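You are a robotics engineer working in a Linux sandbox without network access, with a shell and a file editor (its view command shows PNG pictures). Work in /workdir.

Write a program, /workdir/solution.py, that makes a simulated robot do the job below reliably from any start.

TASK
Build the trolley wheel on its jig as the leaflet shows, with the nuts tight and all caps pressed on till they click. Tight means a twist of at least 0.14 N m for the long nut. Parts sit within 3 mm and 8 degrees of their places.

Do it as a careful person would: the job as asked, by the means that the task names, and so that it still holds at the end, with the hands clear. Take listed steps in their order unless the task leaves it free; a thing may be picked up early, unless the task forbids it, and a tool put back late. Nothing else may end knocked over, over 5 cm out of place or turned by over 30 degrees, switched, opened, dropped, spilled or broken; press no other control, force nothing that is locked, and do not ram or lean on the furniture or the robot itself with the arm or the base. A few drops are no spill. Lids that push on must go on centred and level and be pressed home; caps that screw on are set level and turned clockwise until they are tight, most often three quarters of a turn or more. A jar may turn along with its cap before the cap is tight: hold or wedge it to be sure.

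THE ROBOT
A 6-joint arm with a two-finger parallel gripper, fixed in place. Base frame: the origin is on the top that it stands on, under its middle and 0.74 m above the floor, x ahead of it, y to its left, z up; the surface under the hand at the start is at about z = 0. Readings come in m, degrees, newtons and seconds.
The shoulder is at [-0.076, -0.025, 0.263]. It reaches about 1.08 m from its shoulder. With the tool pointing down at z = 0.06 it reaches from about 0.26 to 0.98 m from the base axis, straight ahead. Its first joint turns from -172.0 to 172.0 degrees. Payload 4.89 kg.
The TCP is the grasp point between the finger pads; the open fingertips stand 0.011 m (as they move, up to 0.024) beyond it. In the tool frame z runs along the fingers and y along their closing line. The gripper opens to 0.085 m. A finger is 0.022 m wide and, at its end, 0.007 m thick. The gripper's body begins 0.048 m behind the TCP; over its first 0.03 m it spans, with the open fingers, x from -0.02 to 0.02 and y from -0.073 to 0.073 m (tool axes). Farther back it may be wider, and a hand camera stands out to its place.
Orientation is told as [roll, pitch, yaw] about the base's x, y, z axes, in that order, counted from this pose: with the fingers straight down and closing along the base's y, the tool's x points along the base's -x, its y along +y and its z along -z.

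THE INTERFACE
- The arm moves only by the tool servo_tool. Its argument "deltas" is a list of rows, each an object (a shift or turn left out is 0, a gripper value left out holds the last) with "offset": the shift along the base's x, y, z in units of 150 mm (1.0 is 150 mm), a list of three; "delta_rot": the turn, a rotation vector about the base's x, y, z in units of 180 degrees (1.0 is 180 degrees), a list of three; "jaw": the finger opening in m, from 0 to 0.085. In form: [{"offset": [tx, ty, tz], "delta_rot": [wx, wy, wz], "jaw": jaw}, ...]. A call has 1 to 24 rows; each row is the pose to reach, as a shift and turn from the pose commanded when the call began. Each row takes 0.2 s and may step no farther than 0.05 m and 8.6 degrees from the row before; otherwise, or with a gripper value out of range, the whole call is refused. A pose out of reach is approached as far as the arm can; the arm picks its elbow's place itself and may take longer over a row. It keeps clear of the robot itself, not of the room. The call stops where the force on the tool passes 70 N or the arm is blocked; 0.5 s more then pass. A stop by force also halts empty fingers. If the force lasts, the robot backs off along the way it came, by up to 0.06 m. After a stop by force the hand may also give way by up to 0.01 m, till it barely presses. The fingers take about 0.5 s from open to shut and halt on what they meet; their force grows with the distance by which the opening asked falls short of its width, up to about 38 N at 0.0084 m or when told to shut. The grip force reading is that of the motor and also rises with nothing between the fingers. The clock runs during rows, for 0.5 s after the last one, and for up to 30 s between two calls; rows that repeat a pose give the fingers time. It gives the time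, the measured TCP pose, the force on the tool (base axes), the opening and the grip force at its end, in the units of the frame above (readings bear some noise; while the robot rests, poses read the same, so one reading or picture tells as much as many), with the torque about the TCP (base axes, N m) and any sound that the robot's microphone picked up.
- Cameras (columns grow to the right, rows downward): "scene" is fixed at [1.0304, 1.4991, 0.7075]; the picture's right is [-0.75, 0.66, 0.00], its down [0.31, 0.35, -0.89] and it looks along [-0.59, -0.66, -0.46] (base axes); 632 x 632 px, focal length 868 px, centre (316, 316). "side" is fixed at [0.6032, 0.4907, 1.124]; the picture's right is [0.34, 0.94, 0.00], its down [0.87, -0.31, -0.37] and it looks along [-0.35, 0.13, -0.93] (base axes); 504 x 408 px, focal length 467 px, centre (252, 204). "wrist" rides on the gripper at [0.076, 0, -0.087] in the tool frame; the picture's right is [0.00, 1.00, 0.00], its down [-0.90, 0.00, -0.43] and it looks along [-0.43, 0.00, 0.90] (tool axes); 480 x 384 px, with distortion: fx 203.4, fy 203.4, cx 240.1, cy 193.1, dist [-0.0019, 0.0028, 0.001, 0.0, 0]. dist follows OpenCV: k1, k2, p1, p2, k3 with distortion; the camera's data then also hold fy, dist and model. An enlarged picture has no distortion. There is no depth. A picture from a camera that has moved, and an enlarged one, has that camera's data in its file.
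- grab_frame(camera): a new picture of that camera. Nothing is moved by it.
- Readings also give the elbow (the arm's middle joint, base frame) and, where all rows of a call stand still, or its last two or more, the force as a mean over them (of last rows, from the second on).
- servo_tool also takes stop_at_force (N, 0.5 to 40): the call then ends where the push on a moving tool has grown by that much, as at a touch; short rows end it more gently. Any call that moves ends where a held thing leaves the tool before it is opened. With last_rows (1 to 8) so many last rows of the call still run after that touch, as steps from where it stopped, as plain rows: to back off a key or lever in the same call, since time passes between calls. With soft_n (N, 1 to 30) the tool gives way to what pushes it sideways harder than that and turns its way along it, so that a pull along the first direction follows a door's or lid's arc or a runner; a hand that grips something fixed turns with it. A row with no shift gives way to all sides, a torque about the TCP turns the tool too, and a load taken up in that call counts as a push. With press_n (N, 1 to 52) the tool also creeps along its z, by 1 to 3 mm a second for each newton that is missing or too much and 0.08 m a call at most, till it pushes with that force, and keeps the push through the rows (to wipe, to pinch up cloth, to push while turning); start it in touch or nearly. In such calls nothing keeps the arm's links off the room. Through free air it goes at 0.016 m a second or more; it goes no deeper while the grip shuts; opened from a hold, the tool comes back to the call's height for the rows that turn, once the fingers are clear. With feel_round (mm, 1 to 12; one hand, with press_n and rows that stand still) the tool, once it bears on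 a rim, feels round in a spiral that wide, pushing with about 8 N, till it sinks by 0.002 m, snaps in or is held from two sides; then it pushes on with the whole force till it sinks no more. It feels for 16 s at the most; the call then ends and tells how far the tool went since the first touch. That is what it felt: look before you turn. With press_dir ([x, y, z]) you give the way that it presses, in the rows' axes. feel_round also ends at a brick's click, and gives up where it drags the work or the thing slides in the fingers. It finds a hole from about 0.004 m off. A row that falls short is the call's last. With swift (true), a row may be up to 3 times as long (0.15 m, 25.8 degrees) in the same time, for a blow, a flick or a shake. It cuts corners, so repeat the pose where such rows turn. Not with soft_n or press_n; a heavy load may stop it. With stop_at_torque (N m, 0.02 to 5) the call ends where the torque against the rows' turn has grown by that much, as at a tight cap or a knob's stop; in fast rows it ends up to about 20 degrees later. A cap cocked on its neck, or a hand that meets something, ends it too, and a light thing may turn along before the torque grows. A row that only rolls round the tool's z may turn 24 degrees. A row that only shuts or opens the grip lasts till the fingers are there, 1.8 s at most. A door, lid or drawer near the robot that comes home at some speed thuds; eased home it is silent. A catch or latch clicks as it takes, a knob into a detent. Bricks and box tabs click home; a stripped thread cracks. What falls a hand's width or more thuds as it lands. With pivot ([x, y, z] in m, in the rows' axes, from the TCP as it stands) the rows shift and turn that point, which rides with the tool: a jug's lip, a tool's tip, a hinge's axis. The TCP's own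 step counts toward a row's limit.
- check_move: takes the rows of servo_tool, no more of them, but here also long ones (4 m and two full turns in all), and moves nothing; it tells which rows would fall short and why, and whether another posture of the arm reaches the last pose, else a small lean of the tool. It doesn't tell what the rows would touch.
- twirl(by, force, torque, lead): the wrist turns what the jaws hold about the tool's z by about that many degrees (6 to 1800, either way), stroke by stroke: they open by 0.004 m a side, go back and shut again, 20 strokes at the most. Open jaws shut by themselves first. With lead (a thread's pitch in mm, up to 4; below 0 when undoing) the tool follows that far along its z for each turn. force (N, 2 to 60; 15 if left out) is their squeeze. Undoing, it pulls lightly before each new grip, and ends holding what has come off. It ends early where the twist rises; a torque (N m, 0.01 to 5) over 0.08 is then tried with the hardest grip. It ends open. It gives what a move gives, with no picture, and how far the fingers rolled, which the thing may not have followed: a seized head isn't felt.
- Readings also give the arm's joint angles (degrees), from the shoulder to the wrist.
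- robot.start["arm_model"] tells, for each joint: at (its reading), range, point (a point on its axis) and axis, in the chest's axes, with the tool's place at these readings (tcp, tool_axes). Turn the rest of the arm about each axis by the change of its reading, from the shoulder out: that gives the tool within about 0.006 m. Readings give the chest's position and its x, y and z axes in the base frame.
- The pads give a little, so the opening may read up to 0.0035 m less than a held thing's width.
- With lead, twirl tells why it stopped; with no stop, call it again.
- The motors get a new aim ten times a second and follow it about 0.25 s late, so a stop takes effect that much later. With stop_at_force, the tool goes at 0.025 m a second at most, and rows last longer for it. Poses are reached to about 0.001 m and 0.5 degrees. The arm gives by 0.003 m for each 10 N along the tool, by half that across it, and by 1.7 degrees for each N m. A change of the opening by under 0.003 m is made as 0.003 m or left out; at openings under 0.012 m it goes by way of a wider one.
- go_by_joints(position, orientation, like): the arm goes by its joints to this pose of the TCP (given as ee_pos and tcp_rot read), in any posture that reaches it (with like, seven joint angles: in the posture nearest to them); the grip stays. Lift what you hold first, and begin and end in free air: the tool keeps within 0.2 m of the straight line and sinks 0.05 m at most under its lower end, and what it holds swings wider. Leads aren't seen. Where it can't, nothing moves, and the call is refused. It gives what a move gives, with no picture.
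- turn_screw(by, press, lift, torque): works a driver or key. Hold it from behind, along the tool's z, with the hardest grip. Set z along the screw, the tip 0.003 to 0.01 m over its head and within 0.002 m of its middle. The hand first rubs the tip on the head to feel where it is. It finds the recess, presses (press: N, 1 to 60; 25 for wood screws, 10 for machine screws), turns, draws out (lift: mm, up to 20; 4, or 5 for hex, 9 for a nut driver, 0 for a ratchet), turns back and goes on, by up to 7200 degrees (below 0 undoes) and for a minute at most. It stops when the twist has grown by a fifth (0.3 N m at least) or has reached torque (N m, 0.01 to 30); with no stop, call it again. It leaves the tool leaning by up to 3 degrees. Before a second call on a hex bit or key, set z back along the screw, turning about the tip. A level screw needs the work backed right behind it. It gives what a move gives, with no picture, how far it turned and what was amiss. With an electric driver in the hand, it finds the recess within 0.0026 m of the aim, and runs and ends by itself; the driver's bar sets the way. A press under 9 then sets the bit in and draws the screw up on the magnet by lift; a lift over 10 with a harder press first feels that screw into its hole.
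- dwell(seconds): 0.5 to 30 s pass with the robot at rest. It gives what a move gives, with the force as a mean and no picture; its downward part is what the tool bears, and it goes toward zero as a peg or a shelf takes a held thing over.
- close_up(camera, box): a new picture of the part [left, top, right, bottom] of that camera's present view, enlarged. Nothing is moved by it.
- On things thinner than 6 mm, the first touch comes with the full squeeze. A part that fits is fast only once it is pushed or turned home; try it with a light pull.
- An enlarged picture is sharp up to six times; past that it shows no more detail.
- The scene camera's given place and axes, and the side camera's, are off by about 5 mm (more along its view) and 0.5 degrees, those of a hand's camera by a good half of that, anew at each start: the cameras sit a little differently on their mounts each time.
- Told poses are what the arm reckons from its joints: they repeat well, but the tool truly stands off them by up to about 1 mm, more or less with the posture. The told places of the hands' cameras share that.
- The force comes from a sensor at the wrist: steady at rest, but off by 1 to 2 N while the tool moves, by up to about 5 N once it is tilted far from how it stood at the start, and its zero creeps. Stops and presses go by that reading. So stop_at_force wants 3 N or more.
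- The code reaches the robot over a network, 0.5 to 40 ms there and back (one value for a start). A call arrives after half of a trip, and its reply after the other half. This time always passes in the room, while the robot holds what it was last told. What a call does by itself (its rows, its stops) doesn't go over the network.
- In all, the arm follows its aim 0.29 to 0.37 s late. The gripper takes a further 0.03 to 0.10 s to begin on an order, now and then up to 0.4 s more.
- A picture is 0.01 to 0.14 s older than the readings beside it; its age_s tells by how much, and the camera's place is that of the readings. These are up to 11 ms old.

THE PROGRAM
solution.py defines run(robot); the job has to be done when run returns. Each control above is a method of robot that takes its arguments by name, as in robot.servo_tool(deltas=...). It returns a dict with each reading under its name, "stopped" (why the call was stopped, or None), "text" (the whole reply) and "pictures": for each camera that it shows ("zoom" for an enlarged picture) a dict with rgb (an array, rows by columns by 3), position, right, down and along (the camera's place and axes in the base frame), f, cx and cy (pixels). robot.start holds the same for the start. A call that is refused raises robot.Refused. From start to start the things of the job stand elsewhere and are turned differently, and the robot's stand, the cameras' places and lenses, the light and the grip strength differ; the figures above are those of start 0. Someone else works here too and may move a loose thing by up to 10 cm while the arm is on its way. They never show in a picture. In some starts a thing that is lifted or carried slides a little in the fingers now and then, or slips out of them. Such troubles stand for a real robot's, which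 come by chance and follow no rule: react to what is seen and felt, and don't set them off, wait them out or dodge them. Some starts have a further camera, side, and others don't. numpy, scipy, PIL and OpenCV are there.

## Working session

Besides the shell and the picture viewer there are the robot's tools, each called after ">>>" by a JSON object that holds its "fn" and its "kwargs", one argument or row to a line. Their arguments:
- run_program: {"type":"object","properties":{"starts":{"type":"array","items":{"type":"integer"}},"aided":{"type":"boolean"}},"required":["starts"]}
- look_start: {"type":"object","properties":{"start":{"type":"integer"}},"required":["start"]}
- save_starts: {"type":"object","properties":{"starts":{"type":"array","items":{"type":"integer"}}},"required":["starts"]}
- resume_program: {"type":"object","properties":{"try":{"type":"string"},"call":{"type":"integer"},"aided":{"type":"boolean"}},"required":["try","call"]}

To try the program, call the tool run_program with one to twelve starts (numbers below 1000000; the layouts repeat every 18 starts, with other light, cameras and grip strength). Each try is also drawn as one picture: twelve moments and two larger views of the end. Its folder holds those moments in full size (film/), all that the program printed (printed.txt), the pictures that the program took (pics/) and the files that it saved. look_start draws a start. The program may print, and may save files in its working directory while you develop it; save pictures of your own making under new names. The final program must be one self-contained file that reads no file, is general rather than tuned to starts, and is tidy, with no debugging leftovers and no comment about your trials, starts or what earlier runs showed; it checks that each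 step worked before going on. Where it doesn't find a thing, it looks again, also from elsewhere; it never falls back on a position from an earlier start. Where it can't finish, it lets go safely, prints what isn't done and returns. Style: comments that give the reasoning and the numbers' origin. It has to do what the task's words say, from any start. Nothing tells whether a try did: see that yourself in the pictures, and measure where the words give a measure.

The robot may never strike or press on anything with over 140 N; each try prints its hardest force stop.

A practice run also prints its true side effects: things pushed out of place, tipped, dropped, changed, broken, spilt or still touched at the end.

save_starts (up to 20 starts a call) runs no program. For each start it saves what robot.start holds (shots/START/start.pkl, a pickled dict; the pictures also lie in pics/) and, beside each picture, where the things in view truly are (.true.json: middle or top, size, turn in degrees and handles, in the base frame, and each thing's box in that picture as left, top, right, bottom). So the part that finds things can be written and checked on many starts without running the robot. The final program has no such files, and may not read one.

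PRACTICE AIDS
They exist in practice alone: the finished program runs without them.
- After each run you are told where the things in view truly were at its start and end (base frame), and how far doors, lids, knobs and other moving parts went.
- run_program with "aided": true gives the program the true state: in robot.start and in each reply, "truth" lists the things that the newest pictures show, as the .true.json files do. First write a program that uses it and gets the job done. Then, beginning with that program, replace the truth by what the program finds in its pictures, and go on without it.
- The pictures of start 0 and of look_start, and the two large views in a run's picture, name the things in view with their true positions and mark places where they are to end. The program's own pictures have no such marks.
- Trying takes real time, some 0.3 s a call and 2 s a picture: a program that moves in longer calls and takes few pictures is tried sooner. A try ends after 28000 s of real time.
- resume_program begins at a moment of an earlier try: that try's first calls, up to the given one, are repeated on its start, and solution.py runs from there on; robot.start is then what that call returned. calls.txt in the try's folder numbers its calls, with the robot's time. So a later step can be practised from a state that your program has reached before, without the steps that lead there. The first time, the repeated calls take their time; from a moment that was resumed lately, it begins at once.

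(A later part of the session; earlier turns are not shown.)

```bash
cd /workdir && cat src/60_hands.py
```

```text
# ---------------------------------------------------------------- taking and setting down

# How an upright part is held, in mm: the width between the pads, how far off its axis that is, the
# fingertips' heights over its foot, how much wider the fingers come down, the yaws that suit, and
# by how many degrees the fingers point inward.
Hold = namedtuple("Hold", "width offset levels spread yaws cant", defaults=(0,))
ANY_YAW = range(0, 360, 15)
HOLDS = {
    HUB: Hold(40, 0, (22,), 16, range(45, 360, 90)),  # by the boss, between the studs
    BEARING: Hold(28, 0, (3,), 12, ANY_YAW),
    SPACER: Hold(19, 0, (8,), 12, ANY_YAW),
    DOME: Hold(49.8, 42.1, (10,), 10, ANY_YAW),  # from the middle hole to the wall
    TYRE: Hold(42.5, 88.8, (17,), 24, ANY_YAW),  # by its wall, so that it stays round
    # From the middle hole to the flange, 18 mm higher: closing along that slope, it needs little friction.
    DISH: Hold(60.5, 47.3, (5.3, 6.3, 7.3, 8.3, 9.3), 8, ANY_YAW, -17),
    WASHER: Hold(22, 0, (-1.5, 0.4), 10, ANY_YAW),  # on a post, or lying flat
    NUT: Hold(17, 0, (15,), 12, range(0, 360, 60)),
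    STUD_CAP: Hold(17, 0, (4.5,), 12, ANY_YAW),
    HUB_CAP: Hold(47.4, 0, (8, 14), 12, ANY_YAW),
}
WALL_PINCH = Hold(12.5, 65, (10,), 10, ANY_YAW, 25)  # bears only half of the dish: it would swing
# The dish's hold upside down, for a lower rim half that hangs on a stud: it needs less room in the hole.
FLANGE_HOLD = Hold(60.5, 44.5, (3.5,), 10, range(0, 360, 5), 17)
STANDING_LEAN = 30  # a lying part is taken at this lean and is upright at -60; more and the camera hits the bench


def tips_at(point, yaw, lean, opening):
    return tool_pose(point, yaw, lean) @ shift(z=-fingertip_reach(opening))


def grasps(thing, leans=(0,), slides=(0,), hold=None):
    """The ways to take a thing as it is. Leaning, off-middle and narrow ones are for tight places."""
    shape, hold, options = thing.shape, hold or HOLDS[thing.shape], []
    spreads = {hold.spread * MM: 0, hold.spread * MM / 2: 3}
    if thing.rest == 90:
        axis = thing.pose[:3, 2]
        for yaw, lean, slide, depth, spread in product((0, 90, 180, 270), leans, slides, (5, 3, 0), spreads):
            by_ends = yaw % 180 > 0
            width, along = (shape.height, np.cross(Z, axis)) if by_ends else (2 * shape.radius, axis)
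            # Only flat, upright ends hold without the tips getting below the middle.
            if (abs(axis[2]) < 0.2 and (depth or shape not in CAPS)) if by_ends else depth:
                point = thing.middle + (along * slide - Z * (depth - abs(lean) / 10)) * MM
                tool = tips_at(point, heading(axis) + yaw, lean, width)
                cost = (8 - depth if by_ends else 10 - 2 * depth) + abs(lean) / 8 + abs(slide) / 2 + spreads[spread]
                options.append(Option(cost, tool, width + spread, width, thing))
        return options
    width = hold.width * MM
    foot, levels = (thing.flipped.pose, (shape.height / MM / 2,)) if thing.rest else (thing.pose, hold.levels)
    for yaw, side, level, spread, lean, slide in product(hold.yaws, {hold.offset, -hold.offset}, levels, spreads,
                                                         (0,) if shape is WASHER else leans, slides):
        if lean and shape.small:  # the pad's lower corner has to keep off the ground, so it takes the part
            corner = np.sign(lean) * max(11 - (level - 1) / np.sin(abs(lean) * DEG), 0)
        else:  # a large part is met about 6 mm behind the tips
            corner = 6 * np.tan(lean * DEG)
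        tool = (foot @ spin(yaw) @ shift(0, side * MM, level * MM) @ turn(-X * np.sign(side) * hold.cant * DEG)
                @ tips_at(np.zeros(3), 0, lean, width) @ shift(x=(slide - corner) * MM))
        if not (lean and slide):
            cost = 5 * levels.index(level) + (180 - tilt_of(tool)) / 6 + abs(slide) / 2 + spreads[spread]
            options.append(Option(cost, tool, width + spread, width, thing))
    return options


def standing_grasps(thing):
    """The ways to take a lying part so that a quarter turn of the hand stands it on its foot."""
    shape, options = thing.shape, []
    for part, spread in product([thing] if shape in CAPS else [thing, thing.flipped], (12, 6)):
        # The leaning pads' corners stand 5.5 mm below and 9.5 mm beyond the middle of the tips.
        point = apply(part.pose, [0, 0, max(shape.height / 2, 10.7 * MM)]) - Z * min(shape.radius - 7.6 * MM, 5 * MM)
        point[2] = max(point[2], thing.middle[2] - ROLLING.get(shape, shape.radius) + 6.5 * MM)
        width = 2 * shape.radius
        options.append(Option(3 * (spread < 12), tips_at(point, heading(-part.pose[:3, 2]), STANDING_LEAN, width),
                              width + spread * MM, width, part))
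    return options


def aligning(start, end):
    """The least turn that takes one direction to another."""
    normal = np.cross(start, end)
    return turn(normal * np.arctan2(np.linalg.norm(normal), start @ end) / (np.linalg.norm(normal) + 1e-12))


class Hands:
    """Takes parts from the bench however they lie, and sets them down again."""

    def __init__(self, bench):
        self.bench, self.arm = bench, bench.arm
        self.width = 0.0  # the opening at which the fingers last shut on a part
        self.empty = 0.0  # and the one under which that part is gone

    def grasp(self, thing, option):
        """Shut the fingers on a loose thing as the option says."""
        arm, bench, shape = self.arm, self.bench, thing.shape
        hand = apply(option.tool, hand_points(option.opening, option.width))
        start = bench.standoff(option)
        bench.tried.append(option.tool)
        bench.travel(start, option.opening)
        view, others = arm.look(thing.middle, shape.size + 0.008), bench.screens(thing.middle, thing)
        # From aslant, an error in height shows as much as one in place.
        freedom = LEVEL_WAYS + ways([Z * 0.002 * np.sin(tilt_of(option.tool) * DEG)])
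        pose, match = best_fit(view, shape, [option.part.pose], 0.005, freedom, others)
        trace("glance", [view], shape, pose, match, others)
        if len(view.visible_edges(*option.part, others)[0]) < 0.4 * len(view.visible_edges(*option.part)[0]):
            pose = option.part.pose  # too much of it is hidden from here
        elif match < 0.4:
            raise Trouble(f"the {shape.name} has moved")
        start, tool = (pose @ inverse(option.part.pose) @ planned for planned in (start, option.tool))
        arm.go([start], exact=True)
        short = arm.feel(tool)
        if shape in (DISH, WASHER) and short < 0.002 and bench.filled(hand - Z * 0.002, thing).any():
            # These are gripped right at the ground, so the tips have to bear on it as they shut:
            # with 5 N for the dish and with 20 N, or they ride up on its chamfer, for a washer.
            arm.feel(raised(tool, -0.006))
            pressed = raised(arm.pose, -0.01 if shape is WASHER else -0.0025)
            arm.call("servo_tool", deltas=arm.rows([pressed] * 2))
            arm.aim = pressed
        note("   down", np.round(step_between(tool, arm.pose)[:3] * 1e3, 1), "cost", option.cost)
        if short > 0.002:
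            raise Trouble(f"the fingers met something beside the {shape.name}")
        bite = 0.004 if shape is WASHER else FULL_BITE  # the full force squeezes a washer out of the tips
        # The pads give by up to 3.5 mm, and a nut may roll from its corners onto its flats.
        if not -0.68 * bite < arm.squeeze(option.width, bite) - option.width < 0.0035:
            raise Trouble(f"the fingers shut to {arm.opening:.4f} m, not on the {shape.name}")
        bench.loose.remove(thing)
        arm.held = Thing(shape, inverse(arm.pose) @ pose)
        self.width, self.empty = arm.opening, max(arm.opening - 0.005, option.width - 0.68 * bite)

    def pick(self, thing, option):
        self.grasp(thing, option)
        self.lift()
        self.check_hold()

    def lift(self):
        """Lift the held part, first drawing it and the fingers out from under any roof."""
        arm, held, start = self.arm, self.arm.held, self.arm.pose
        points = apply(start, np.vstack([held.skin, hand_points(self.width, self.width)]))
        middle, way = apply(start, held.middle), np.zeros(2)
        height = clear = 0.028  # over the rack's posts and the small parts
        for roof, under, over in self.bench.roofs(points) if middle[2] < 0.045 else ():
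            height = np.clip((over - under)[:, 2].min() - 0.003, 0.002, height)
            away = (middle - np.clip(middle, roof.skin.min(0), roof.skin.max(0)) if roof.shape is STAND
                    else middle - roof.middle)[:2]
            away /= np.linalg.norm(away)
            overhang = (over[:, :2] @ away).max() - (under[:, :2] @ away).min()
            way = max(way, away * (overhang + 0.022), key=np.linalg.norm)
        arm.go([raised(start, height), shift(*way, height) @ start, shift(*way, clear) @ start], stride=0.012)

    def check_hold(self):
        """See how the part sits in the fingers: it may have slid, dipped, or swung about the closing line."""
        arm, shape = self.arm, self.arm.held.shape
        if arm.opening < self.empty:
            raise Trouble(f"the {shape.name} slipped out of the fingers")
        expected = arm.pose @ arm.held.pose
        across, closing, along = arm.pose[:3, :3].T
        pivot = arm.tips - along * 0.005
        view = arm.look(apply(expected, shape.middle), shape.size + 0.008)
        rolls, fits = range(-30, 30, 10) if shape is NUT else (0,), []
        freedom = ways([across * 0.003, closing * 0.002, along * 0.002], np.eye(3) * 0.05)
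        # Against a background of its own colour a wrong attitude may match better by chance: by
        # up to 0.2 for a round cap. So the larger changes start with a handicap.
        for axis, swings, span, handicap in ((closing, (0,), 0.002, 0), (across, range(-12, 13, 2), 0.002, 0.03),
                                             (closing, range(-90, 91, 6), 0.006, 0.2 if shape in CAPS else 0.1)):
            guesses = [shift(*pivot) @ turn(axis * swing * DEG) @ shift(*-pivot) @ expected @ spin(roll)
                       for swing in swings for roll in rolls]
            fits.append((*best_fit(view, shape, guesses, span, freedom, slides=(across, closing)), handicap))
            if fits[-1][1] > 0.7:
                break
        pose, match, _ = max(fits, key=lambda fit: fit[1] - fit[2])
        trace("held", [view], shape, pose, match, guess=expected)
        note("   held d", np.round(arm.pose[:3, :3].T @ (apply(pose, shape.middle) - apply(expected, shape.middle)) * 1e3, 1), "rot", np.round(arm.pose[:3, :3].T @ step_between(expected, pose)[3:] / DEG, 1), "w %.1f" % (arm.opening * 1e3))
        if match < 0.4:
            raise Trouble(f"the {shape.name} can't be made out in the fingers")
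        arm.held.pose = inverse(arm.pose) @ pose

    def let_go(self, gap):
        """Open by so much and come up clear."""
        arm = self.arm
        arm.held = None
        arm.move([self.bench.withdrawn(arm.aim, arm.grip(arm.opening + gap), 0.035)], stride=0.012)

    def leaning_cost(self, tool):
        """A hand that leans far is best kept toward the bench's open front."""
        back = -tool[:3, 2]
        return 4 * (back[2] < 0.7) * (1 - back @ spin(self.bench.front)[:3, 0])

    def put_down(self, rest):
        """Set the held part on a bare spot: on its foot (0), its side (90) or its head (180)."""
        arm, bench, held = self.arm, self.bench, self.arm.held
        opening = self.width + 0.008

        def resting(tool, spot):
            axis = (tool @ held.pose)[:3, 2]
            if rest != 90:
                level = aligning(axis, Z * np.cos(rest * DEG))
            elif axis[2] < -0.7:  # off its head, the way round that brings the camera up
                level = aligning(axis, tool[:3, 0] * [1, 1, 0])
            else:  # what lies far askew needn't be quite level; it settles as the fingers open
                level = turn(np.clip(rotvec_of(aligning(axis, axis * [1, 1, 0])), -0.3, 0.3))
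            tool = level @ tool
            lowest = min(apply(tool, held.skin)[:, 2].min() - 0.3 * MM,
                         apply(tool, hand_points(opening, self.width))[:, 2].min() - 0.5 * MM)
            return shift(*(spot - apply(tool, held.middle))[:2], -lowest) @ tool

        def handy(option):
            """Whether the leaning hand will get at the lying part, even with the tyre on."""
            part = Thing(held.shape, option.tool @ held.pose)
            return rest != 90 or bench.choose(standing_grasps(part), also=[bench.tyre_room], least=0.005)

        for spot in bench.bare_spots(Thing(held.shape, arm.pose @ held.pose)):
            options = [Option(self.leaning_cost(tool), tool, opening, self.width)
                       for yaw in ANY_YAW for tool in [resting(spin(yaw) @ arm.aim, spot)]]
            if option := next(filter(handy, bench.reachable(options)), None) or bench.choose(options):
                break
        else:
            raise Trouble(f"there is no place to set the {held.shape.name} down")
        bench.travel(raised(option.tool, 0.03))
        try:
            self.check_hold()
        except Trouble:  # what is felt but not seen is still set down
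            if arm.opening < self.empty:
                raise
        tool = resting(arm.aim, spot)
        arm.go([raised(tool, 0.03)])
        arm.feel(raised(tool, -0.001))
        thing = Thing(held.shape, arm.pose @ held.pose)
        self.let_go(0.008)
        bench.loose.append(thing)
        return thing

    def free(self):
        """After a trouble: set down what is still held, else just open, and come up."""
        arm = self.arm
        if arm.held and arm.opening > self.empty:
            with suppress(Trouble):  # it may be as high as the arm gets there
                self.lift()
            self.put_down(Thing(arm.held.shape, arm.pose @ arm.held.pose).rest)
        else:
            self.let_go(0.005)

    def uncover(self, thing):
        """Move away what rests on a thing."""
        tree = cKDTree(thing.skin)
        for other in list(self.bench.loose):
            if (other is not thing and other.middle[2] > thing.middle[2] + 0.005 and other.shape.small
                    and tree.query(other.skin[::5], distance_upper_bound=0.003)[0].min() < 0.003):
                self.bench.pin_down(other)
                self.set_aside(other)

    def set_aside(self, thing, depth=2):
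        """Move a small part to a bare spot. If it is hemmed in, a loose neighbour goes first (to
        this depth), or else the part is dragged clear."""
        self.uncover(thing)
        hold = HOLDS[thing.shape]
        hold = hold._replace(levels=(*hold.levels, hold.levels[0] + thing.shape.height / MM / 4))
        snug = hold._replace(spread=6, yaws=hold.yaws if thing.shape is NUT else range(0, 360, 5))
        for _ in range(8):
            option = (self.bench.choose(grasps(thing, (0, -30, 25, 38, -50), (0, -4, 4, -8, 8), hold), thing)
                      or self.bench.choose(grasps(thing, slides=range(-8, 9), hold=snug), thing))
            if option:
                self.pick(thing, option)
                return self.put_down(thing.rest)
            if not (depth and self.move_neighbour(thing, depth - 1)):
                self.drag(thing)
            self.bench.pin_down(thing)
        raise Trouble(f"the fingers can't get at the {thing.shape.name}")

    def move_neighbour(self, thing, depth=1):
        """Set the nearest small part beside this thing aside, if there is one."""
        others = [other for other in self.bench.near(thing.middle, thing.shape.size + 0.03, thing)
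                  if other in self.bench.loose and other.shape.small]
        if others:
            nearest = min(others, key=lambda other: np.linalg.norm(other.middle - thing.middle))
            self.bench.pin_down(nearest)
            self.set_aside(nearest, depth)
        return bool(others)

    def way_out(self, thing):
        """The level shift and turn that take a hemmed-in part to where the fingers have more room."""
        bench, middle = self.bench, thing.middle
        out = (middle - bench.jig[:3, 3]) * [1, 1, 0]
        if bench.built and np.linalg.norm(out) < 0.064 and middle[2] > 0.06:
            # In the wheel they only fit midway between two studs, 47 mm out, closing across the radius.
            yaw = heading(out) + wrap(yaw_of(bench.built[0].pose) + 45 - heading(out), 90)
            twist = wrap(yaw - heading(thing.pose[:3, 2]), 90 if thing.shape in CAPS else 180) * (thing.rest == 90)
            return np.r_[apply(spin(yaw), X * 0.047) - out, Z * twist * DEG]
        points = np.vstack([other.skin for other in bench.near(middle, 1, thing)])
        squash = [1, 1, 0.3]  # what hangs overhead hinders the hand, too
        hurdles = cKDTree(points[points[:, 2] > middle[2] - 0.005] * squash)
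        return max(np.pad(circle_of(0.025, 24), ((0, 0), (0, 4))),
                   key=lambda way: hurdles.query(np.linspace(middle, middle + 2 * way[:3], 8) * squash)[0].sum())

    def drag(self, thing):
        """Bear on a part with the shut fingertips, with about 5 N, and draw it along."""
        arm, bench, way = self.arm, self.bench, self.way_out(thing)
        top = shift(*thing.middle[:2], thing.skin[:, 2].max())
        halfway, carry = (nudged(top, way * share) @ inverse(top) for share in (0.5, 1))
        options = []
        for yaw, lean, offset in product(ANY_YAW, (0, 38, -50), (np.zeros(2), *circle_of(6, 8))):
            tool = top @ tips_at([*offset * MM, 0], yaw, lean, 0) @ shift(x=-0.011 * np.sign(lean))
            options.append(Option(abs(lean) / 8 + np.hypot(*offset) / 2, tool, 0, 0))
        # It needn't get all the way, but the fingers should have room for as much of it as may be.
        for there in (halfway, carry):
            clear = bench.ranked([option._replace(tool=there @ option.tool) for option in options], thing)
            options += [option._replace(tool=inverse(there) @ option.tool, cost=option.cost - 20) for option in clear]
        option = bench.choose(options, thing)
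        if option is None:
            raise Trouble(f"the fingers can't get at the {thing.shape.name}")
        bench.travel(bench.withdrawn(option.tool, 0, 0.02), 0, exact=True)
        if arm.feel(option.tool @ shift(z=0.004)) < 0.008:
            pressed = raised(arm.pose, -0.0025)
            arm.move([pressed] * 2)
            arm.move([halfway @ pressed, carry @ pressed], stride=0.003, stop_at_force=10)
        note("   drag", np.round(way[:2] * 1e3, 1), round(way[5] / DEG), "cost", option.cost, arm.force)
        arm.go([bench.withdrawn(arm.aim, 0, 0.03)], stride=0.012)

    def prop_up(self, dish):
        """Lying flat, the dish offers a finger in its hole only 3 mm. So one side is lifted and
        drawn onto the rack's edge, while the other slides on the bench."""
        arm, bench = self.arm, self.bench
        _, (*_, end), inward, in_way = bench.lane(dish)
        for other in in_way:
            if other in bench.loose:
                bench.pin_down(other)
                self.set_aside(other)
        option = bench.choose([option for option in grasps(dish, hold=WALL_PINCH)
                               if (option.tool[:3, 3] - dish.middle) @ inward > 0.072], dish)
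        if option is None:
            raise Trouble(f"the fingers can't get at the {DISH.name}")
        self.grasp(dish, option)
        centre = (arm.pose @ arm.held.pose)[:3, 3]
        heel = centre - inward * 0.064
        tipped = shift(*heel) @ turn(np.cross(inward, Z) * 9 * DEG) @ shift(*-heel) @ arm.aim
        arm.go([tipped, shift(*(end - centre)[:2]) @ tipped], stride=0.01)
        dish.pose = arm.pose @ arm.held.pose
        self.let_go(0.012)
        bench.loose.append(dish)

    def ways_to_fetch(self, thing):
        """The grasps from which a part can be turned upright."""
        tilt = tilt_of(thing.pose)
        if thing.rest:
            leans = (STANDING_LEAN,)
        elif tilt > 30 and not thing.shape.small:  # the hand is kept more upright than such a part
            leans = (0, -30, 30)
        else:  # far out, only a leaning hand can still lift
            leans = (25 * (np.linalg.norm(thing.middle[:2] - self.arm.axis) > 0.95),)
        options = grasps(thing, leans) if thing.rest != 90 else standing_grasps(thing) if abs(tilt - 90) < 8 else []
        if thing.shape is DOME:
            options += [option._replace(cost=option.cost + 6) for option in grasps(thing, leans, hold=FLANGE_HOLD)]
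        # Stretched out or folded up, the arm can hardly lift.
        return [option._replace(cost=option.cost + 100 * np.linalg.norm(self.bench.at_ease(place) - place))
                for option in options for place in [option.tool[:3, 3]]]

    def fetch(self, shape):
        """Take a part so that it can be set on the wheel."""
        bench = self.bench
        parts = [thing for thing in bench.loose if thing.shape is shape]
        if not parts:
            raise Trouble(f"no {shape.name} is to be seen")
        thing = min(parts, key=lambda part: apart(part.pose, bench.jig))
        for _ in range(8):
            bench.pin_down(thing)
            self.uncover(thing)
            if option := bench.choose(self.ways_to_fetch(thing), thing):
                self.pick(thing, option)
                if shape is NUT or not thing.rest:  # a lying nut goes straight onto its stud
                    return
                thing = self.put_down(thing.rest - 90)
            elif shape.small:
                thing = self.set_aside(thing)
            elif shape is DISH and tilt_of(thing.pose) < 4:
                self.prop_up(thing)
            elif not self.move_neighbour(thing):
                break
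        raise Trouble(f"the {shape.name} couldn't be taken")
```

```bash
cd /workdir && cat src/50_bench.py
```

```text
# ---------------------------------------------------------------- the hand among the things

class Thing:
    """A shape at a pose."""

    def __init__(self, shape, pose):
        self.shape, self.pose = shape, pose

    def __iter__(self):
        return iter((self.shape, self.pose))

    @property
    def middle(self):
        return apply(self.pose, self.shape.middle)

    @property
    def skin(self):
        return apply(self.pose, self.shape.skin)

    @property
    def rest(self):
        """The tilt at which it would come to rest: on its foot, on its side or on its head."""
        return 90 * round(tilt_of(self.pose) / 90) * self.shape.small

    @property
    def flipped(self):
        return Thing(self.shape, self.pose @ shift(z=self.shape.height) @ turn(X * np.pi))


def hand_boxes(opening, width):
    """The room that the hand takes while it shuts from an opening to a width.

    Each row is a box in the tool frame that runs back without end: x from and to, |y| from and
    to, and the z of its front. The sizes are from the gripper's data and from pictures of it.
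    """
    inner, outer, tips = width / 2, opening / 2, fingertip_reach(width)
    return np.array([(-0.011, 0.011, inner, outer + 0.007, tips),  # pads
                     (-0.0075, 0.0075, inner, outer + 0.0135, tips - 0.005),  # their backs
                     (-0.014, 0.014, inner, outer + 0.032, tips - 0.038),  # linkage
                     (-0.02, 0.02, -0.073, 0.073, -0.048), (-0.045, 0.045, -0.073, 0.073, -0.078),  # body
                     (0.045, 0.1, -0.025, 0.025, -0.068),  # camera
                     (-0.06, 0.06, -0.06, 0.06, -0.15)])  # wrist


@lru_cache
def hand_points(opening, width):
    return np.array([(x, side * y, front - back) for x0, x1, y0, y1, front in hand_boxes(opening, width)
                     for x, y in product(np.linspace(x0, x1, 4), np.linspace(y0, y1, 5))
                     for side, back in product((1, -1), np.linspace(0, 0.05, 4))])


def clearance(points, tool, opening, width):
    """The gap between the hand and the points that stand higher than its lowest corner."""
    lowest = apply(tool, hand_points(opening, width))[:, 2].min()
    if lowest < 0.2 * MM:
        return -1.0
    x, y, z = apply(inverse(tool), points[points[:, 2] > lowest - 0.7 * MM]).T
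    return min(np.max([x0 - x, x - x1, y0 - np.abs(y), np.abs(y) - y1, z - front], 0).min(initial=1)
               for x0, x1, y0, y1, front in hand_boxes(opening, width))


# A way to place the hand. Its cost counts like millimetres of missing clearance.
Option = namedtuple("Option", "cost tool opening width part", defaults=(Arm.OPEN, Arm.OPEN, None))


class Room:
    """What stands where, and how the hand gets about among it."""

    def __init__(self, arm, jig):
        self.arm, self.jig = arm, jig
        self.fixed = [Thing(JIG, jig), Thing(STAND, np.eye(4))]  # then the rack and the leaflet
        self.built, self.loose = [], []
        self.tried = []  # the hand's poses at all grasps so far

    @property
    def tyre_room(self):
        return Thing(TYRE, raised(self.jig, 0.041))

    @property
    def things(self):
        return self.fixed + self.built + self.loose

    def near(self, point, distance, without=None):
        return [thing for thing in self.things if thing is not without
                and np.linalg.norm((thing.middle - point)[:2]) < distance + thing.shape.size]

    def filled(self, points, without=None):
        """Which points lie in the bench or in a thing."""
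        inside = [thing.shape.contains(apply(inverse(thing.pose), points))
                  for thing in self.things if thing is not without and thing.shape is not LEAFLET]
        return np.any([points[..., 2] < 0, *inside], 0)

    def roofs(self, points):
        """The jig, robot's plate and wheel parts that stand over any of these points or within 5 mm
        of that: each with the pairs of a point and a point of the thing above it."""
        tree, found = cKDTree(points[:, :2]), []
        for roof in self.fixed[:2] + self.built:
            pairs = tree.sparse_distance_matrix(cKDTree(roof.skin[:, :2]), 0.005, output_type="ndarray")
            under, over = points[pairs["i"]], roof.skin[pairs["j"]]
            above = over[:, 2] > np.maximum(under[:, 2], 0.03)
            if above.any():
                found.append((roof, under[above], over[above]))
        return found

    def withdrawn(self, tool, opening, height, up=Z):
        """The hand drawn up in the plane of its pads, which is how they get onto and off a part.
        From under a roof it goes back along the fingers, the way that is known to be clear."""
        hand = hand_points(opening, opening)
        if not self.roofs(apply(tool, hand)):
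            up = up - tool[:3, 1] * (tool[:3, 1] @ up)
            return shift(*up * height / up[2]) @ tool
        steps = [tool @ shift(z=height / tool[2, 2] - farther) for farther in np.arange(0, 0.3, 0.01)]
        return next((back for back in steps if not self.roofs(apply(back, hand))), steps[0])

    def standoff(self, option):
        """Where the last, straight stretch to a grasp begins: with the hand clear above the part."""
        part, hand = option.part, apply(option.tool, hand_points(option.opening, option.width))
        above = max(part.skin[:, 2].max(), 0.025) + 0.012 - hand[:, 2].min()
        if part.shape.small:
            return self.withdrawn(option.tool, option.opening, above)
        # A large part is come at along its axis; where that leans far, there is less room behind the hand.
        return self.withdrawn(option.tool, option.opening, min(above, 0.055 * part.pose[2, 2] ** 2), part.pose[:3, 2])

    def at_ease(self, point):
        """The nearest place where the upright hand has room in height: 0.38 to 0.85 m from the axis."""
        out = point[:2] - self.arm.axis
        return np.r_[self.arm.axis + out * np.clip(np.linalg.norm(out), 0.38, 0.85) / np.linalg.norm(out), point[2]]

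    def ranked(self, options, without=None, also=(), least=0.7 * MM):
        """The options that touch nothing, the best first; 8 mm of clearance are enough."""
        if not options:
            return
        around = options[0].tool[:3, 3]
        points = np.vstack([thing.skin for thing in (*self.near(around, 0.5, without), *also)])
        points = points[points[:, 2] > 0.3 * (np.linalg.norm((points - around)[:, :2], axis=1) - 0.28)]
        queue = []
        for k, option in enumerate(options):
            roll = self.arm.wrist_roll(option.tool)
            if abs(roll) < 162:
                cost = option.cost + abs(roll - self.arm.wrist_roll(self.arm.aim)) / 180 + max(abs(roll) - 130, 0) / 30
                if option.part:  # a grasp that is wanted a second time has failed, so another is better
                    cost += 6 * sum(np.linalg.norm((tool - option.tool)[:3, 3]) < 0.006
                                    and abs(tool[:, 1] @ option.tool[:, 1]) > 0.95 for tool in self.tried)
                heapq.heappush(queue, (cost, False, k))
        while queue:  # the clearance is slow to work out, so only the leading option gets it
            cost, checked, k = heapq.heappop(queue)
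            if checked:
                yield options[k]
            elif (gap := clearance(points, *options[k][1:4])) > least:
                heapq.heappush(queue, (cost + max(8 - gap / MM, 0) ** 2 / 4, True, k))

    def reachable(self, options, without=None, **terms):
        """Those of the ranked options that the arm can reach from above."""
        missed = []
        for option in self.ranked(options, without, **terms):
            if len(missed) < 25 and not any(np.abs(option.tool - tool).max() < 0.02 for tool in missed):
                way = [option.tool, raised(option.tool, 0.03)]
                if self.arm.reaches([self.standoff(option), *way] if option.part else way[::-1]):
                    yield option
                else:
                    missed.append(option.tool)

    def choose(self, options, without=None, **terms):
        return next(self.reachable(options, without, **terms), None)

    def travel(self, target, jaw=None, exact=False):
        """Up, across and down, no higher than the things on the way need: what slips out of the
        fingers then has only a short way to fall."""
        arm, cell, margin = self.arm, 5 * MM, 15 * MM

        def cells(points):
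            return tuple(np.clip(points[:, :2] / cell + 250, 0, 499).astype(int).T)

        points = np.vstack([thing.skin for thing in self.things])
        relief = np.full((500, 500), 0.005, np.float32)
        np.maximum.at(relief, cells(points), points[:, 2])
        relief = cv2.dilate(relief, cv2.getStructuringElement(cv2.MORPH_ELLIPSE, (9, 9)))
        probes = hand_points(max(arm.opening, jaw or 0), min(arm.opening, jaw or 1))
        if arm.held:
            probes = np.vstack([probes, arm.held.skin[::7]])
        step = step_between(arm.aim, target)
        swing = abs(arm.wrist_roll(target) - arm.wrist_roll(arm.aim)) * DEG + np.linalg.norm(step[3:5])
        count = int((np.linalg.norm(step[:2]) + 0.15 * swing) / 0.02) + 3
        poses = arm.between(arm.aim, target, np.linspace(0, 1, count))
        levels = np.array([pose[2, 3] + max((relief[cells(at)] + margin - at[:, 2]).max(), 0)
                           for pose in poses for at in [apply(pose, probes)]])
        # One rise and one fall, each a step wider than needed, since the arm cuts corners.
        levels = np.minimum(np.maximum.accumulate(levels), np.maximum.accumulate(levels[::-1])[::-1])
        levels = np.max([levels, np.r_[levels[1:], 0], np.r_[0, levels[:-1]]], 0)
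        corners = [raised(pose, level - pose[2, 3]) for pose, level in zip(poses, levels)]
        arm.go([corners[0], *corners, corners[-1], target], jaw, exact=exact)

    def views_of(self, thing, count=2, slack=0.008):
        """Close-ups of a thing from places well apart, which together give its depth."""
        arm, middle, size = self.arm, thing.middle, thing.shape.size
        marks = apply(thing.pose, np.c_[circle_of(thing.shape.radius, 6), np.full(6, thing.shape.height)])
        options = []
        for yaw, (ahead, lean), aside in product(range(0, 360, 30), ((0, 0), (0.05, 0), (-0.08, 30)), (0, -0.06, 0.06)):
            place = self.at_ease(middle + apply(spin(yaw), [ahead, aside, 0]))
            tool = tool_pose([*place[:2], max(middle[2] + 0.07, 0.13) + 1.2 * size], yaw, lean)
            lens = tool @ arm.camera
            right, down, depth = apply(inverse(lens), middle)
            rays = marks[:, None] + (lens[:3, 3] - marks[:, None]) * np.linspace(0.02, 0.6, 40)[:, None]
            # Lower in the picture than this, the fingers get in the way.
            if abs(right) + size < 0.95 * depth and -0.8 * depth + size < down < 0.18 * depth:
                hidden = self.filled(rays, thing).any(1).mean()
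                cost = 20 * hidden + lean / 10 + 15 * apart(lens, shift(*middle)) + 5 * apart(tool, arm.aim)
                options.append(Option(cost, tool))
        views = []
        for _ in range(count):
            option = self.choose([option for option in options
                                  if all(apart(option.tool @ arm.camera, view.pose) > 0.095 for view in views)])
            if option is None:
                raise Trouble(f"there is no way to look at the {thing.shape.name}")
            self.travel(option.tool, arm.OPEN)
            views.append(arm.look(middle, size + slack))
        return views


# ---------------------------------------------------------------- finding the parts

# Each shape's colour, and the radii in mm between which it shows that colour from above.
LOOKS = {RACK: ("dark", 0, 65), HUB: ("bright", 22, 52), DOME: ("red", 25, 70), DISH: ("red", 25, 70),
         TYRE: ("dark", 72, 105), HUB_CAP: ("dark", 0, 21), BEARING: ("red", 8.4, 11.6), WASHER: ("bright", 5, 10),
         SPACER: ("gold", 0, 8), NUT: ("gold", 0, 8), STUD_CAP: ("gold", 0, 8)}
# What comes to rest on its side, with its axis that high.
ROLLING = {NUT: 8.5 * MM, SPACER: SPACER.radius, STUD_CAP: STUD_CAP.radius, HUB_CAP: HUB_CAP.radius}
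# How far each shape may be found tilted: propped on something, on its side or on its head.
TILTS = dict.fromkeys(LOOKS, 60) | {NUT: 90, SPACER: 90, BEARING: 90, STUD_CAP: 180, HUB_CAP: 180}


def resting_poses(shape, foot):
    """The ways in which a shape can stand, and lie, with its middle over this point."""
    step = 10 if shape is NUT else 5
    families = [[shift(*foot) @ spin(yaw) for yaw in range(0, shape.symmetry or 1, step)]]
    if shape in ROLLING:
        families.append([shift(*foot + Z * ROLLING[shape]) @ spin(yaw) @ turn(X * 90 * DEG) @ shift(*-shape.middle)
                         for yaw in range(0, 360 if shape in CAPS else 180, 15)])
    if shape in CAPS:
        families.append([Thing(shape, shift(*foot)).flipped.pose])
    return families


# The dish's places along a way, the direction onto the rack at its end, and the small parts on it.
Lane = namedtuple("Lane", "cost places inward in_way")


class Bench(Room):
    """Keeps track of the parts. Its frame has x along the bench, away from the robot."""

    def __init__(self, arm):
        super().__init__(arm, calibrate(arm, find_jig(arm)))
        outward = heading(self.jig[:2, 3] - arm.axis)
        self.frame = shift(*self.jig[:3, 3]) @ spin(outward + wrap(yaw_of(self.jig) + 45 - outward, 90))
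        view = arm.look(self.jig[:3, 3], 0.16)
        colours = tints(view.rgb).reshape(-1, 3)
        self.wood = np.median(colours[colours[:, 2] < np.median(colours[:, 2]) + 0.05], 0)
        self.front = yaw_of(self.frame) - 90
        self.refuted = []  # things that a close look didn't bear out
        self.survey([RACK])
        if not self.loose:
            raise Trouble("the washer rack wasn't found")
        rack = self.loose.pop()
        if apply(inverse(rack.pose), self.jig[:3, 3])[0] > 0:  # its posts are on the jig's side
            rack.pose = rack.pose @ spin(180)
        # The rack lies toward the bench's front; the leaflet stands at the back, 0.19 m off or more.
        self.front = yaw_of(self.frame) + 90 * np.sign(apply(inverse(self.frame), rack.middle)[1])
        self.fixed += [rack, Thing(LEAFLET, shift(*self.jig[:3, 3]) @ spin(self.front + 90) @ shift(y=0.19))]

    def tinged(self, view, colour):
        """How much each pixel has of a colour. Against the wood, the tints are about (0.4, 0.2, 0.3)
        for steel, (-0.8, 0.2, 0.3) for rubber, (0, -0.7, 0.2) for red and (0, 0, -0.7) for brass."""
        light, green, blue = np.moveaxis(tints(view.rgb) - self.wood, -1, 0)
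        if colour == "gold":
            return ramp(blue, -0.15, -0.4)
        if colour == "red":
            return ramp(green, -0.15, -0.4)
        grey = ramp(blue, 0.06, 0.16) * ramp(green, -0.15, 0)
        return grey * (ramp(light, -0.3, 0) if colour == "bright" else ramp(light, -0.1, -0.9))

    def spots(self, view, look, least):
        """Points at the bench's level behind the patches of a picture that have this look."""
        colour, inner, outer = look
        cell = max(1, outer / 20)
        line = np.arange(-400, 400, cell) * MM
        grid = level_grid(shift(*view.eye[:2]), line, line, 0.015)
        half = int((1.25 * outer + 10) / cell)
        radius = np.hypot(*np.mgrid[-half:half + 1, -half:half + 1]) * cell
        face, around = (radius >= inner) & (radius <= outer), (radius > 1.15 * outer + 5) & (radius < half * cell)
        patches = view.sample(self.tinged(view, colour), grid)
        if not self.built:  # the jig's yellow blocks
            from_jig = view.on_level(view.project(grid), 0.05) - self.jig[:3, 3]
            patches[np.linalg.norm(from_jig[..., :2], axis=-1) < 0.058] = 0
        score = cv2.filter2D(patches, -1, face / face.sum() - around / around.sum())
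        forward = (grid - self.jig[:3, 3]) @ spin(self.front)[:3, 0]
        score[(forward < -0.2) | (forward > 0.24) | ~view.shows(grid, 8)] = 0  # the leaflet and the floor
        return grid.reshape(-1, 3)[peaks(score, least, int(outer / cell) * 2 + 1)[:16]]

    def feet(self, eye, spot, shape, supports):
        """Where a shape that is seen in line with this spot may rest: on the bench, or on the first
        thing that this line or one just beside it meets."""
        face = Z * 0.7 * shape.height

        def on_line(level):
            return spot + (eye - spot) * (level + face[2] - spot[2]) / (eye[2] - spot[2]) - face

        levels = [0.0]
        line = np.array([on_line(level) for level in np.arange(0.12, 0, -0.5 * MM)])
        for offset in ((0, 0), *circle_of(8 * MM, 4)) if shape.small and supports else ():
            hits = np.any([other.contains(apply(inverse(pose), line + [*offset, 0])) for other, pose in supports], 0)
            level = line[hits.argmax(), 2] + 0.5 * MM if hits.any() else 0.0
            if all(abs(level - known) > 3 * MM for known in levels):
                levels.append(level)
        if shape is WASHER and any(abs(level - 0.008) < MM for level in levels):
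            levels.append(0.017)  # on one of the rack's posts
        return [on_line(level) for level in levels]

    def screens(self, point, without=None):
        """The things that may hide or bear something at this point."""
        return [thing for thing in self.near(point, 0.06, without) if thing.shape not in (LEAFLET, STAND)]

    def resting_fit(self, view, shapes, spot, span, others):
        """The pose, match and shape that best explain a spot as something that rests flat."""
        return max(((*best_fit(view, shape, guesses, span, LEVEL_WAYS, others), shape) for shape in shapes
                    for foot in self.feet(view.eye, spot, shape, others) for guesses in resting_poses(shape, foot)),
                   key=lambda fit: fit[1])

    def inspect(self, thing, shapes):
        """What is at this thing's place, measured from close by; None if it is none of the shapes."""
        span = 0.008 + 0.3 * thing.shape.size
        views = self.views_of(thing, slack=span)
        others, eye = self.screens(thing.middle, thing), views[0].eye
        face = thing.middle + Z * 0.2 * thing.shape.height
        spot = eye + (face - eye) * (0.015 - eye[2]) / (face[2] - eye[2])
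        flat, match, shape = self.resting_fit(views[0], shapes, spot, span, others)
        if match < 0.8:  # a spot at a picture's rim is farther off
            flat, match, shape = max((flat, match, shape), self.resting_fit(views[0], shapes, spot, 2 * span, others),
                                     key=lambda fit: fit[1])
        second, again = best_fit(views[1], shape, [flat], 0.003, LEVEL_WAYS, others)
        pose, match = nudged(flat, step_between(flat, second) / 2), (match + again) / 2 * (apart(flat, second) < 0.0025)
        good, slight = (0.8, 0.06) if shape.small else (0.88, 0.02)  # a large part shows a tilt more clearly
        if match < good:
            for other in shapes:
                askew, first = askew_fit(views[0], other, thing.middle, span, others, TILTS[other])
                askew, again = triangulate(views, other, askew, others)
                # Its freedom alone gains a little, even for something that does rest flat.
                if (first + again) / 2 > match + 0.1 and (match < 0.5 or other is not shape
                                                          or np.abs(askew - flat)[2].max() > slight):
                    pose, match, shape = askew, (first + again) / 2, other
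        trace("inspect", views, shape, pose, match, others)
        sunk = min(apply(pose, shape.skin)[:, 2].min(), 0)  # depth is the least sure, and the bench sets a limit
        found = Thing(shape, raised(pose, -sunk if sunk > -0.004 else 0))
        skin = found.skin[::3]
        rests = self.filled(skin - Z * 0.005, thing).any() and self.filled(skin + Z * 0.003, thing).mean() < 0.1
        return found if match > (0.55 if rests else 0.8) else None

    def known(self, point, eye, shape):
        """Whether a known thing accounts for the colour of this shape in line with the point."""
        colour, sight = LOOKS[shape][0], (point - eye) / np.linalg.norm(point - eye)
        line = point - sight * np.arange(0.16, -0.02, -0.001)[:, None]
        # A large part may lie right over a small one or over the wheel.
        for thing in self.loose + self.built if shape.small else [big for big in self.loose if not big.shape.small]:
            beside = np.linalg.norm(np.cross(thing.middle - eye, sight))
            if LOOKS[thing.shape][0] == colour and beside < 0.9 * thing.shape.size:
                local = apply(inverse(thing.pose), line)
                hits = thing.shape.contains(local)
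                if thing.shape is HUB:  # the pin and the bearing in its bore are steel, too
                    hits |= (np.hypot(local[:, 0], local[:, 1]) < 0.016) & (local[:, 2] < 0.048)
                # The line to a large ring's spot goes through its hole.
                in_sight = not self.filled(line[:hits.argmax()], thing).any() if hits.any() else not shape.small
                if thing.shape.small or in_sight:
                    return True
        return False

    def add(self, found):
        """Note a loose thing, unless it is known already or is a bearing or the spacer on the pin."""
        if found is None or (found.shape in (BEARING, SPACER) and apart(found.pose, self.jig) < 0.005):
            return
        if not any(np.linalg.norm(found.middle - thing.middle) < min(found.shape.radius, thing.shape.radius, 0.025)
                   for thing in self.loose + self.built if LOOKS[thing.shape] == LOOKS[found.shape]):
            self.loose.append(found)

    def scan(self, view, wanted, least):
        """Add the wanted things that this picture leads to. Gives the spots that stay unexplained."""
        doubts = []
        for look in sorted({LOOKS[shape] for shape in wanted}, key=lambda look: -look[2]):
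            shapes = [shape for shape in LOOKS if LOOKS[shape] == look]
            size = shapes[0].size
            for spot in self.spots(view, look, least):
                if set(self.missing(wanted)) & set(shapes) and not self.known(spot, view.eye, shapes[0]):
                    span = 0.008 + 0.25 * size
                    close, others = self.arm.look(spot, 1.2 * size + span), self.screens(spot)
                    pose, match, shape = self.resting_fit(close, shapes, spot, span, others)
                    trace("scan", [close], shape, pose, match, others)
                    # Wrong shapes match up to 0.65 where they are small and 0.35 where they are large.
                    if match > (0.72 if shape.small else 0.55) and not any(
                            wrong.shape is shape and apart(wrong.pose, pose) < size for wrong in self.refuted):
                        self.add(Thing(shape, pose))
                    else:
                        foot = max(self.feet(view.eye, spot, shape, others)[:2], key=lambda foot: foot[2])
                        doubts.append((match, Thing(shape, shift(*foot)), shapes, view.eye))
        return doubts

    def missing(self, wanted):
        left = list(wanted)
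        for thing in self.loose:
            if thing.shape in left:
                left.remove(thing.shape)
        return left

    def outlooks(self, stops):
        """The hand at these places along the bench, looking across it from one side or the other."""
        return [tool_pose(self.at_ease(apply(self.frame, [along, -0.04 * side, 0.24])), yaw_of(self.frame) + 90 * side)
                for along, side in stops]

    def peeks(self):
        """The hand leaning in from all round the wheel, to see under it."""
        leaning = tool_pose([-0.16, 0, 0.15], 0, 30)
        for yaw in range(0, 360, 60) if len(self.built) > 2 else ():  # from the lower rim half on
            option = self.choose([Option(abs(off), self.frame @ spin(yaw + off) @ leaning) for off in (0, -20, 20)])
            if option:
                yield option.tool

    def survey(self, wanted, needed=None):
        """Forget the loose things and find them anew. While one that is needed is missing, a second
        round looks from elsewhere and follows fainter leads, and a third looks under the wheel."""
        self.loose = []
        rounds = ((0.35, self.outlooks(((0, 1), (0.3, 1), (-0.15, 1), (-0.1, -1), (0.1, -1), (0.3, -1)))),
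                  (0.12, self.outlooks(((0.2, -1), (0, -1), (-0.05, 1), (0.15, 1), (0.4, 1)))),
                  (0.12, self.peeks()))
        for least, tools in rounds:
            doubts, visited = [], []
            for tool in tools:
                if not self.missing(wanted):
                    return
                with suppress(Trouble):
                    self.travel(tool, self.arm.OPEN)
                    doubts += self.scan(self.arm.look(apply(tool, [0.02, 0, 0.24]), 0.22), wanted, least)
            # Large things come first, as small ones may lie on them.
            for _, thing, shapes, eye in sorted(doubts, key=lambda doubt: (doubt[1].shape.small, -doubt[0])):
                if (set(self.missing(wanted)) & set(shapes) and RACK not in shapes
                        and sum(other.shape in shapes for other in visited) < 6
                        and not self.known(thing.middle, eye, thing.shape)
                        and all(apart(thing.pose, other.pose) > 0.012 for other in visited)):
                    visited.append(thing)
                    with suppress(Trouble):
                        self.add(self.inspect(thing, shapes))
            wanted = [shape for shape in wanted if needed in (shape, None)]

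    def pin_down(self, thing):
        """Measure a thing anew before it is touched; someone may have moved it."""
        found = self.inspect(thing, [thing.shape])
        if found is None:
            self.refuted.append(thing)
            raise Trouble(f"the {thing.shape.name} isn't where it was")
        thing.pose = found.pose
        # Where a small part lies, the leaflet doesn't stand.
        for leaflet in self.fixed[3:] if thing.shape.small else ():
            overlap = apply(inverse(leaflet.pose), thing.skin)[:, 1].max() + 0.006
            leaflet.pose = leaflet.pose @ shift(y=max(overlap, 0))

    def lane(self, dish):
        """How the dish is best drawn onto the rack, until its middle is 20 mm short of the edge."""
        rack, lanes = self.fixed[2], []
        hurdles = np.vstack([thing.skin for thing in self.near(rack.middle, 1, dish) if not thing.shape.small])
        hurdles = cKDTree(hurdles[(hurdles[:, 2] > 0.01) & (hurdles[:, 2] < 0.1), :2])
        for (yaw, edge), along in product(((0, 0.0675), (90, 0.093), (270, 0.093)), np.arange(-0.04, 0.041, 0.01)):
            end = rack.pose @ spin(yaw) @ shift(edge + 0.02, along)
            places = np.linspace(dish.pose[:3, 3] * [1, 1, 0], end[:3, 3], 12)
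            blocked = max(DISH.radius + 0.008 - hurdles.query(places[3:, :2])[0].min(), 0)
            in_way = [thing for thing in self.loose if thing.shape.small and np.linalg.norm(
                (places - thing.middle)[:, :2], axis=1).min() < DISH.radius + thing.shape.size + 0.004]
            cost = 20 * blocked + apart(dish.pose, end) + abs(along) / 2 + 0.04 * len(in_way)
            lanes.append(Lane(cost, places, -end[:3, 0], in_way))
        return min(lanes, key=lambda lane: lane.cost)

    def bare_spots(self, thing):
        """The four best places for a part: with room round it even once the tyre is on, and well in
        from the bench's edge."""
        frame = shift(*self.jig[:3, 3]) @ spin(self.front)
        spots = level_grid(frame, np.arange(-0.15, 0.151, 0.01), np.arange(-0.5, 0.5, 0.01), 0).reshape(-1, 3)
        taken = self.things + [Thing(DISH, shift(*place)) for other in self.loose if other.shape is DISH
                               for place in self.lane(other).places]
        points = np.vstack([other.skin[::3, :2] for other in taken if other.shape is not STAND])
        room = cKDTree(points).query(spots[:, :2])[0] - thing.shape.size
        if thing.shape.small:
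            room = np.minimum(room, np.linalg.norm(spots - self.jig[:3, 3], axis=1) - 0.18)
        awkward = np.array([np.linalg.norm(self.at_ease(spot) - spot) for spot in spots]) - thing.shape.radius
        forward = apply(inverse(frame), spots)[:, 0]
        cost = 0.04 * np.linalg.norm(spots - thing.middle, axis=1) + 0.15 * np.maximum(forward - 0.05, 0)
        worth = np.minimum(room, 0.05) - cost - np.maximum(awkward, 0)
        for _ in range(4):
            yield (best := spots[np.argmax(worth)])
            worth[np.linalg.norm(spots - best, axis=1) < 0.08] = -1
```

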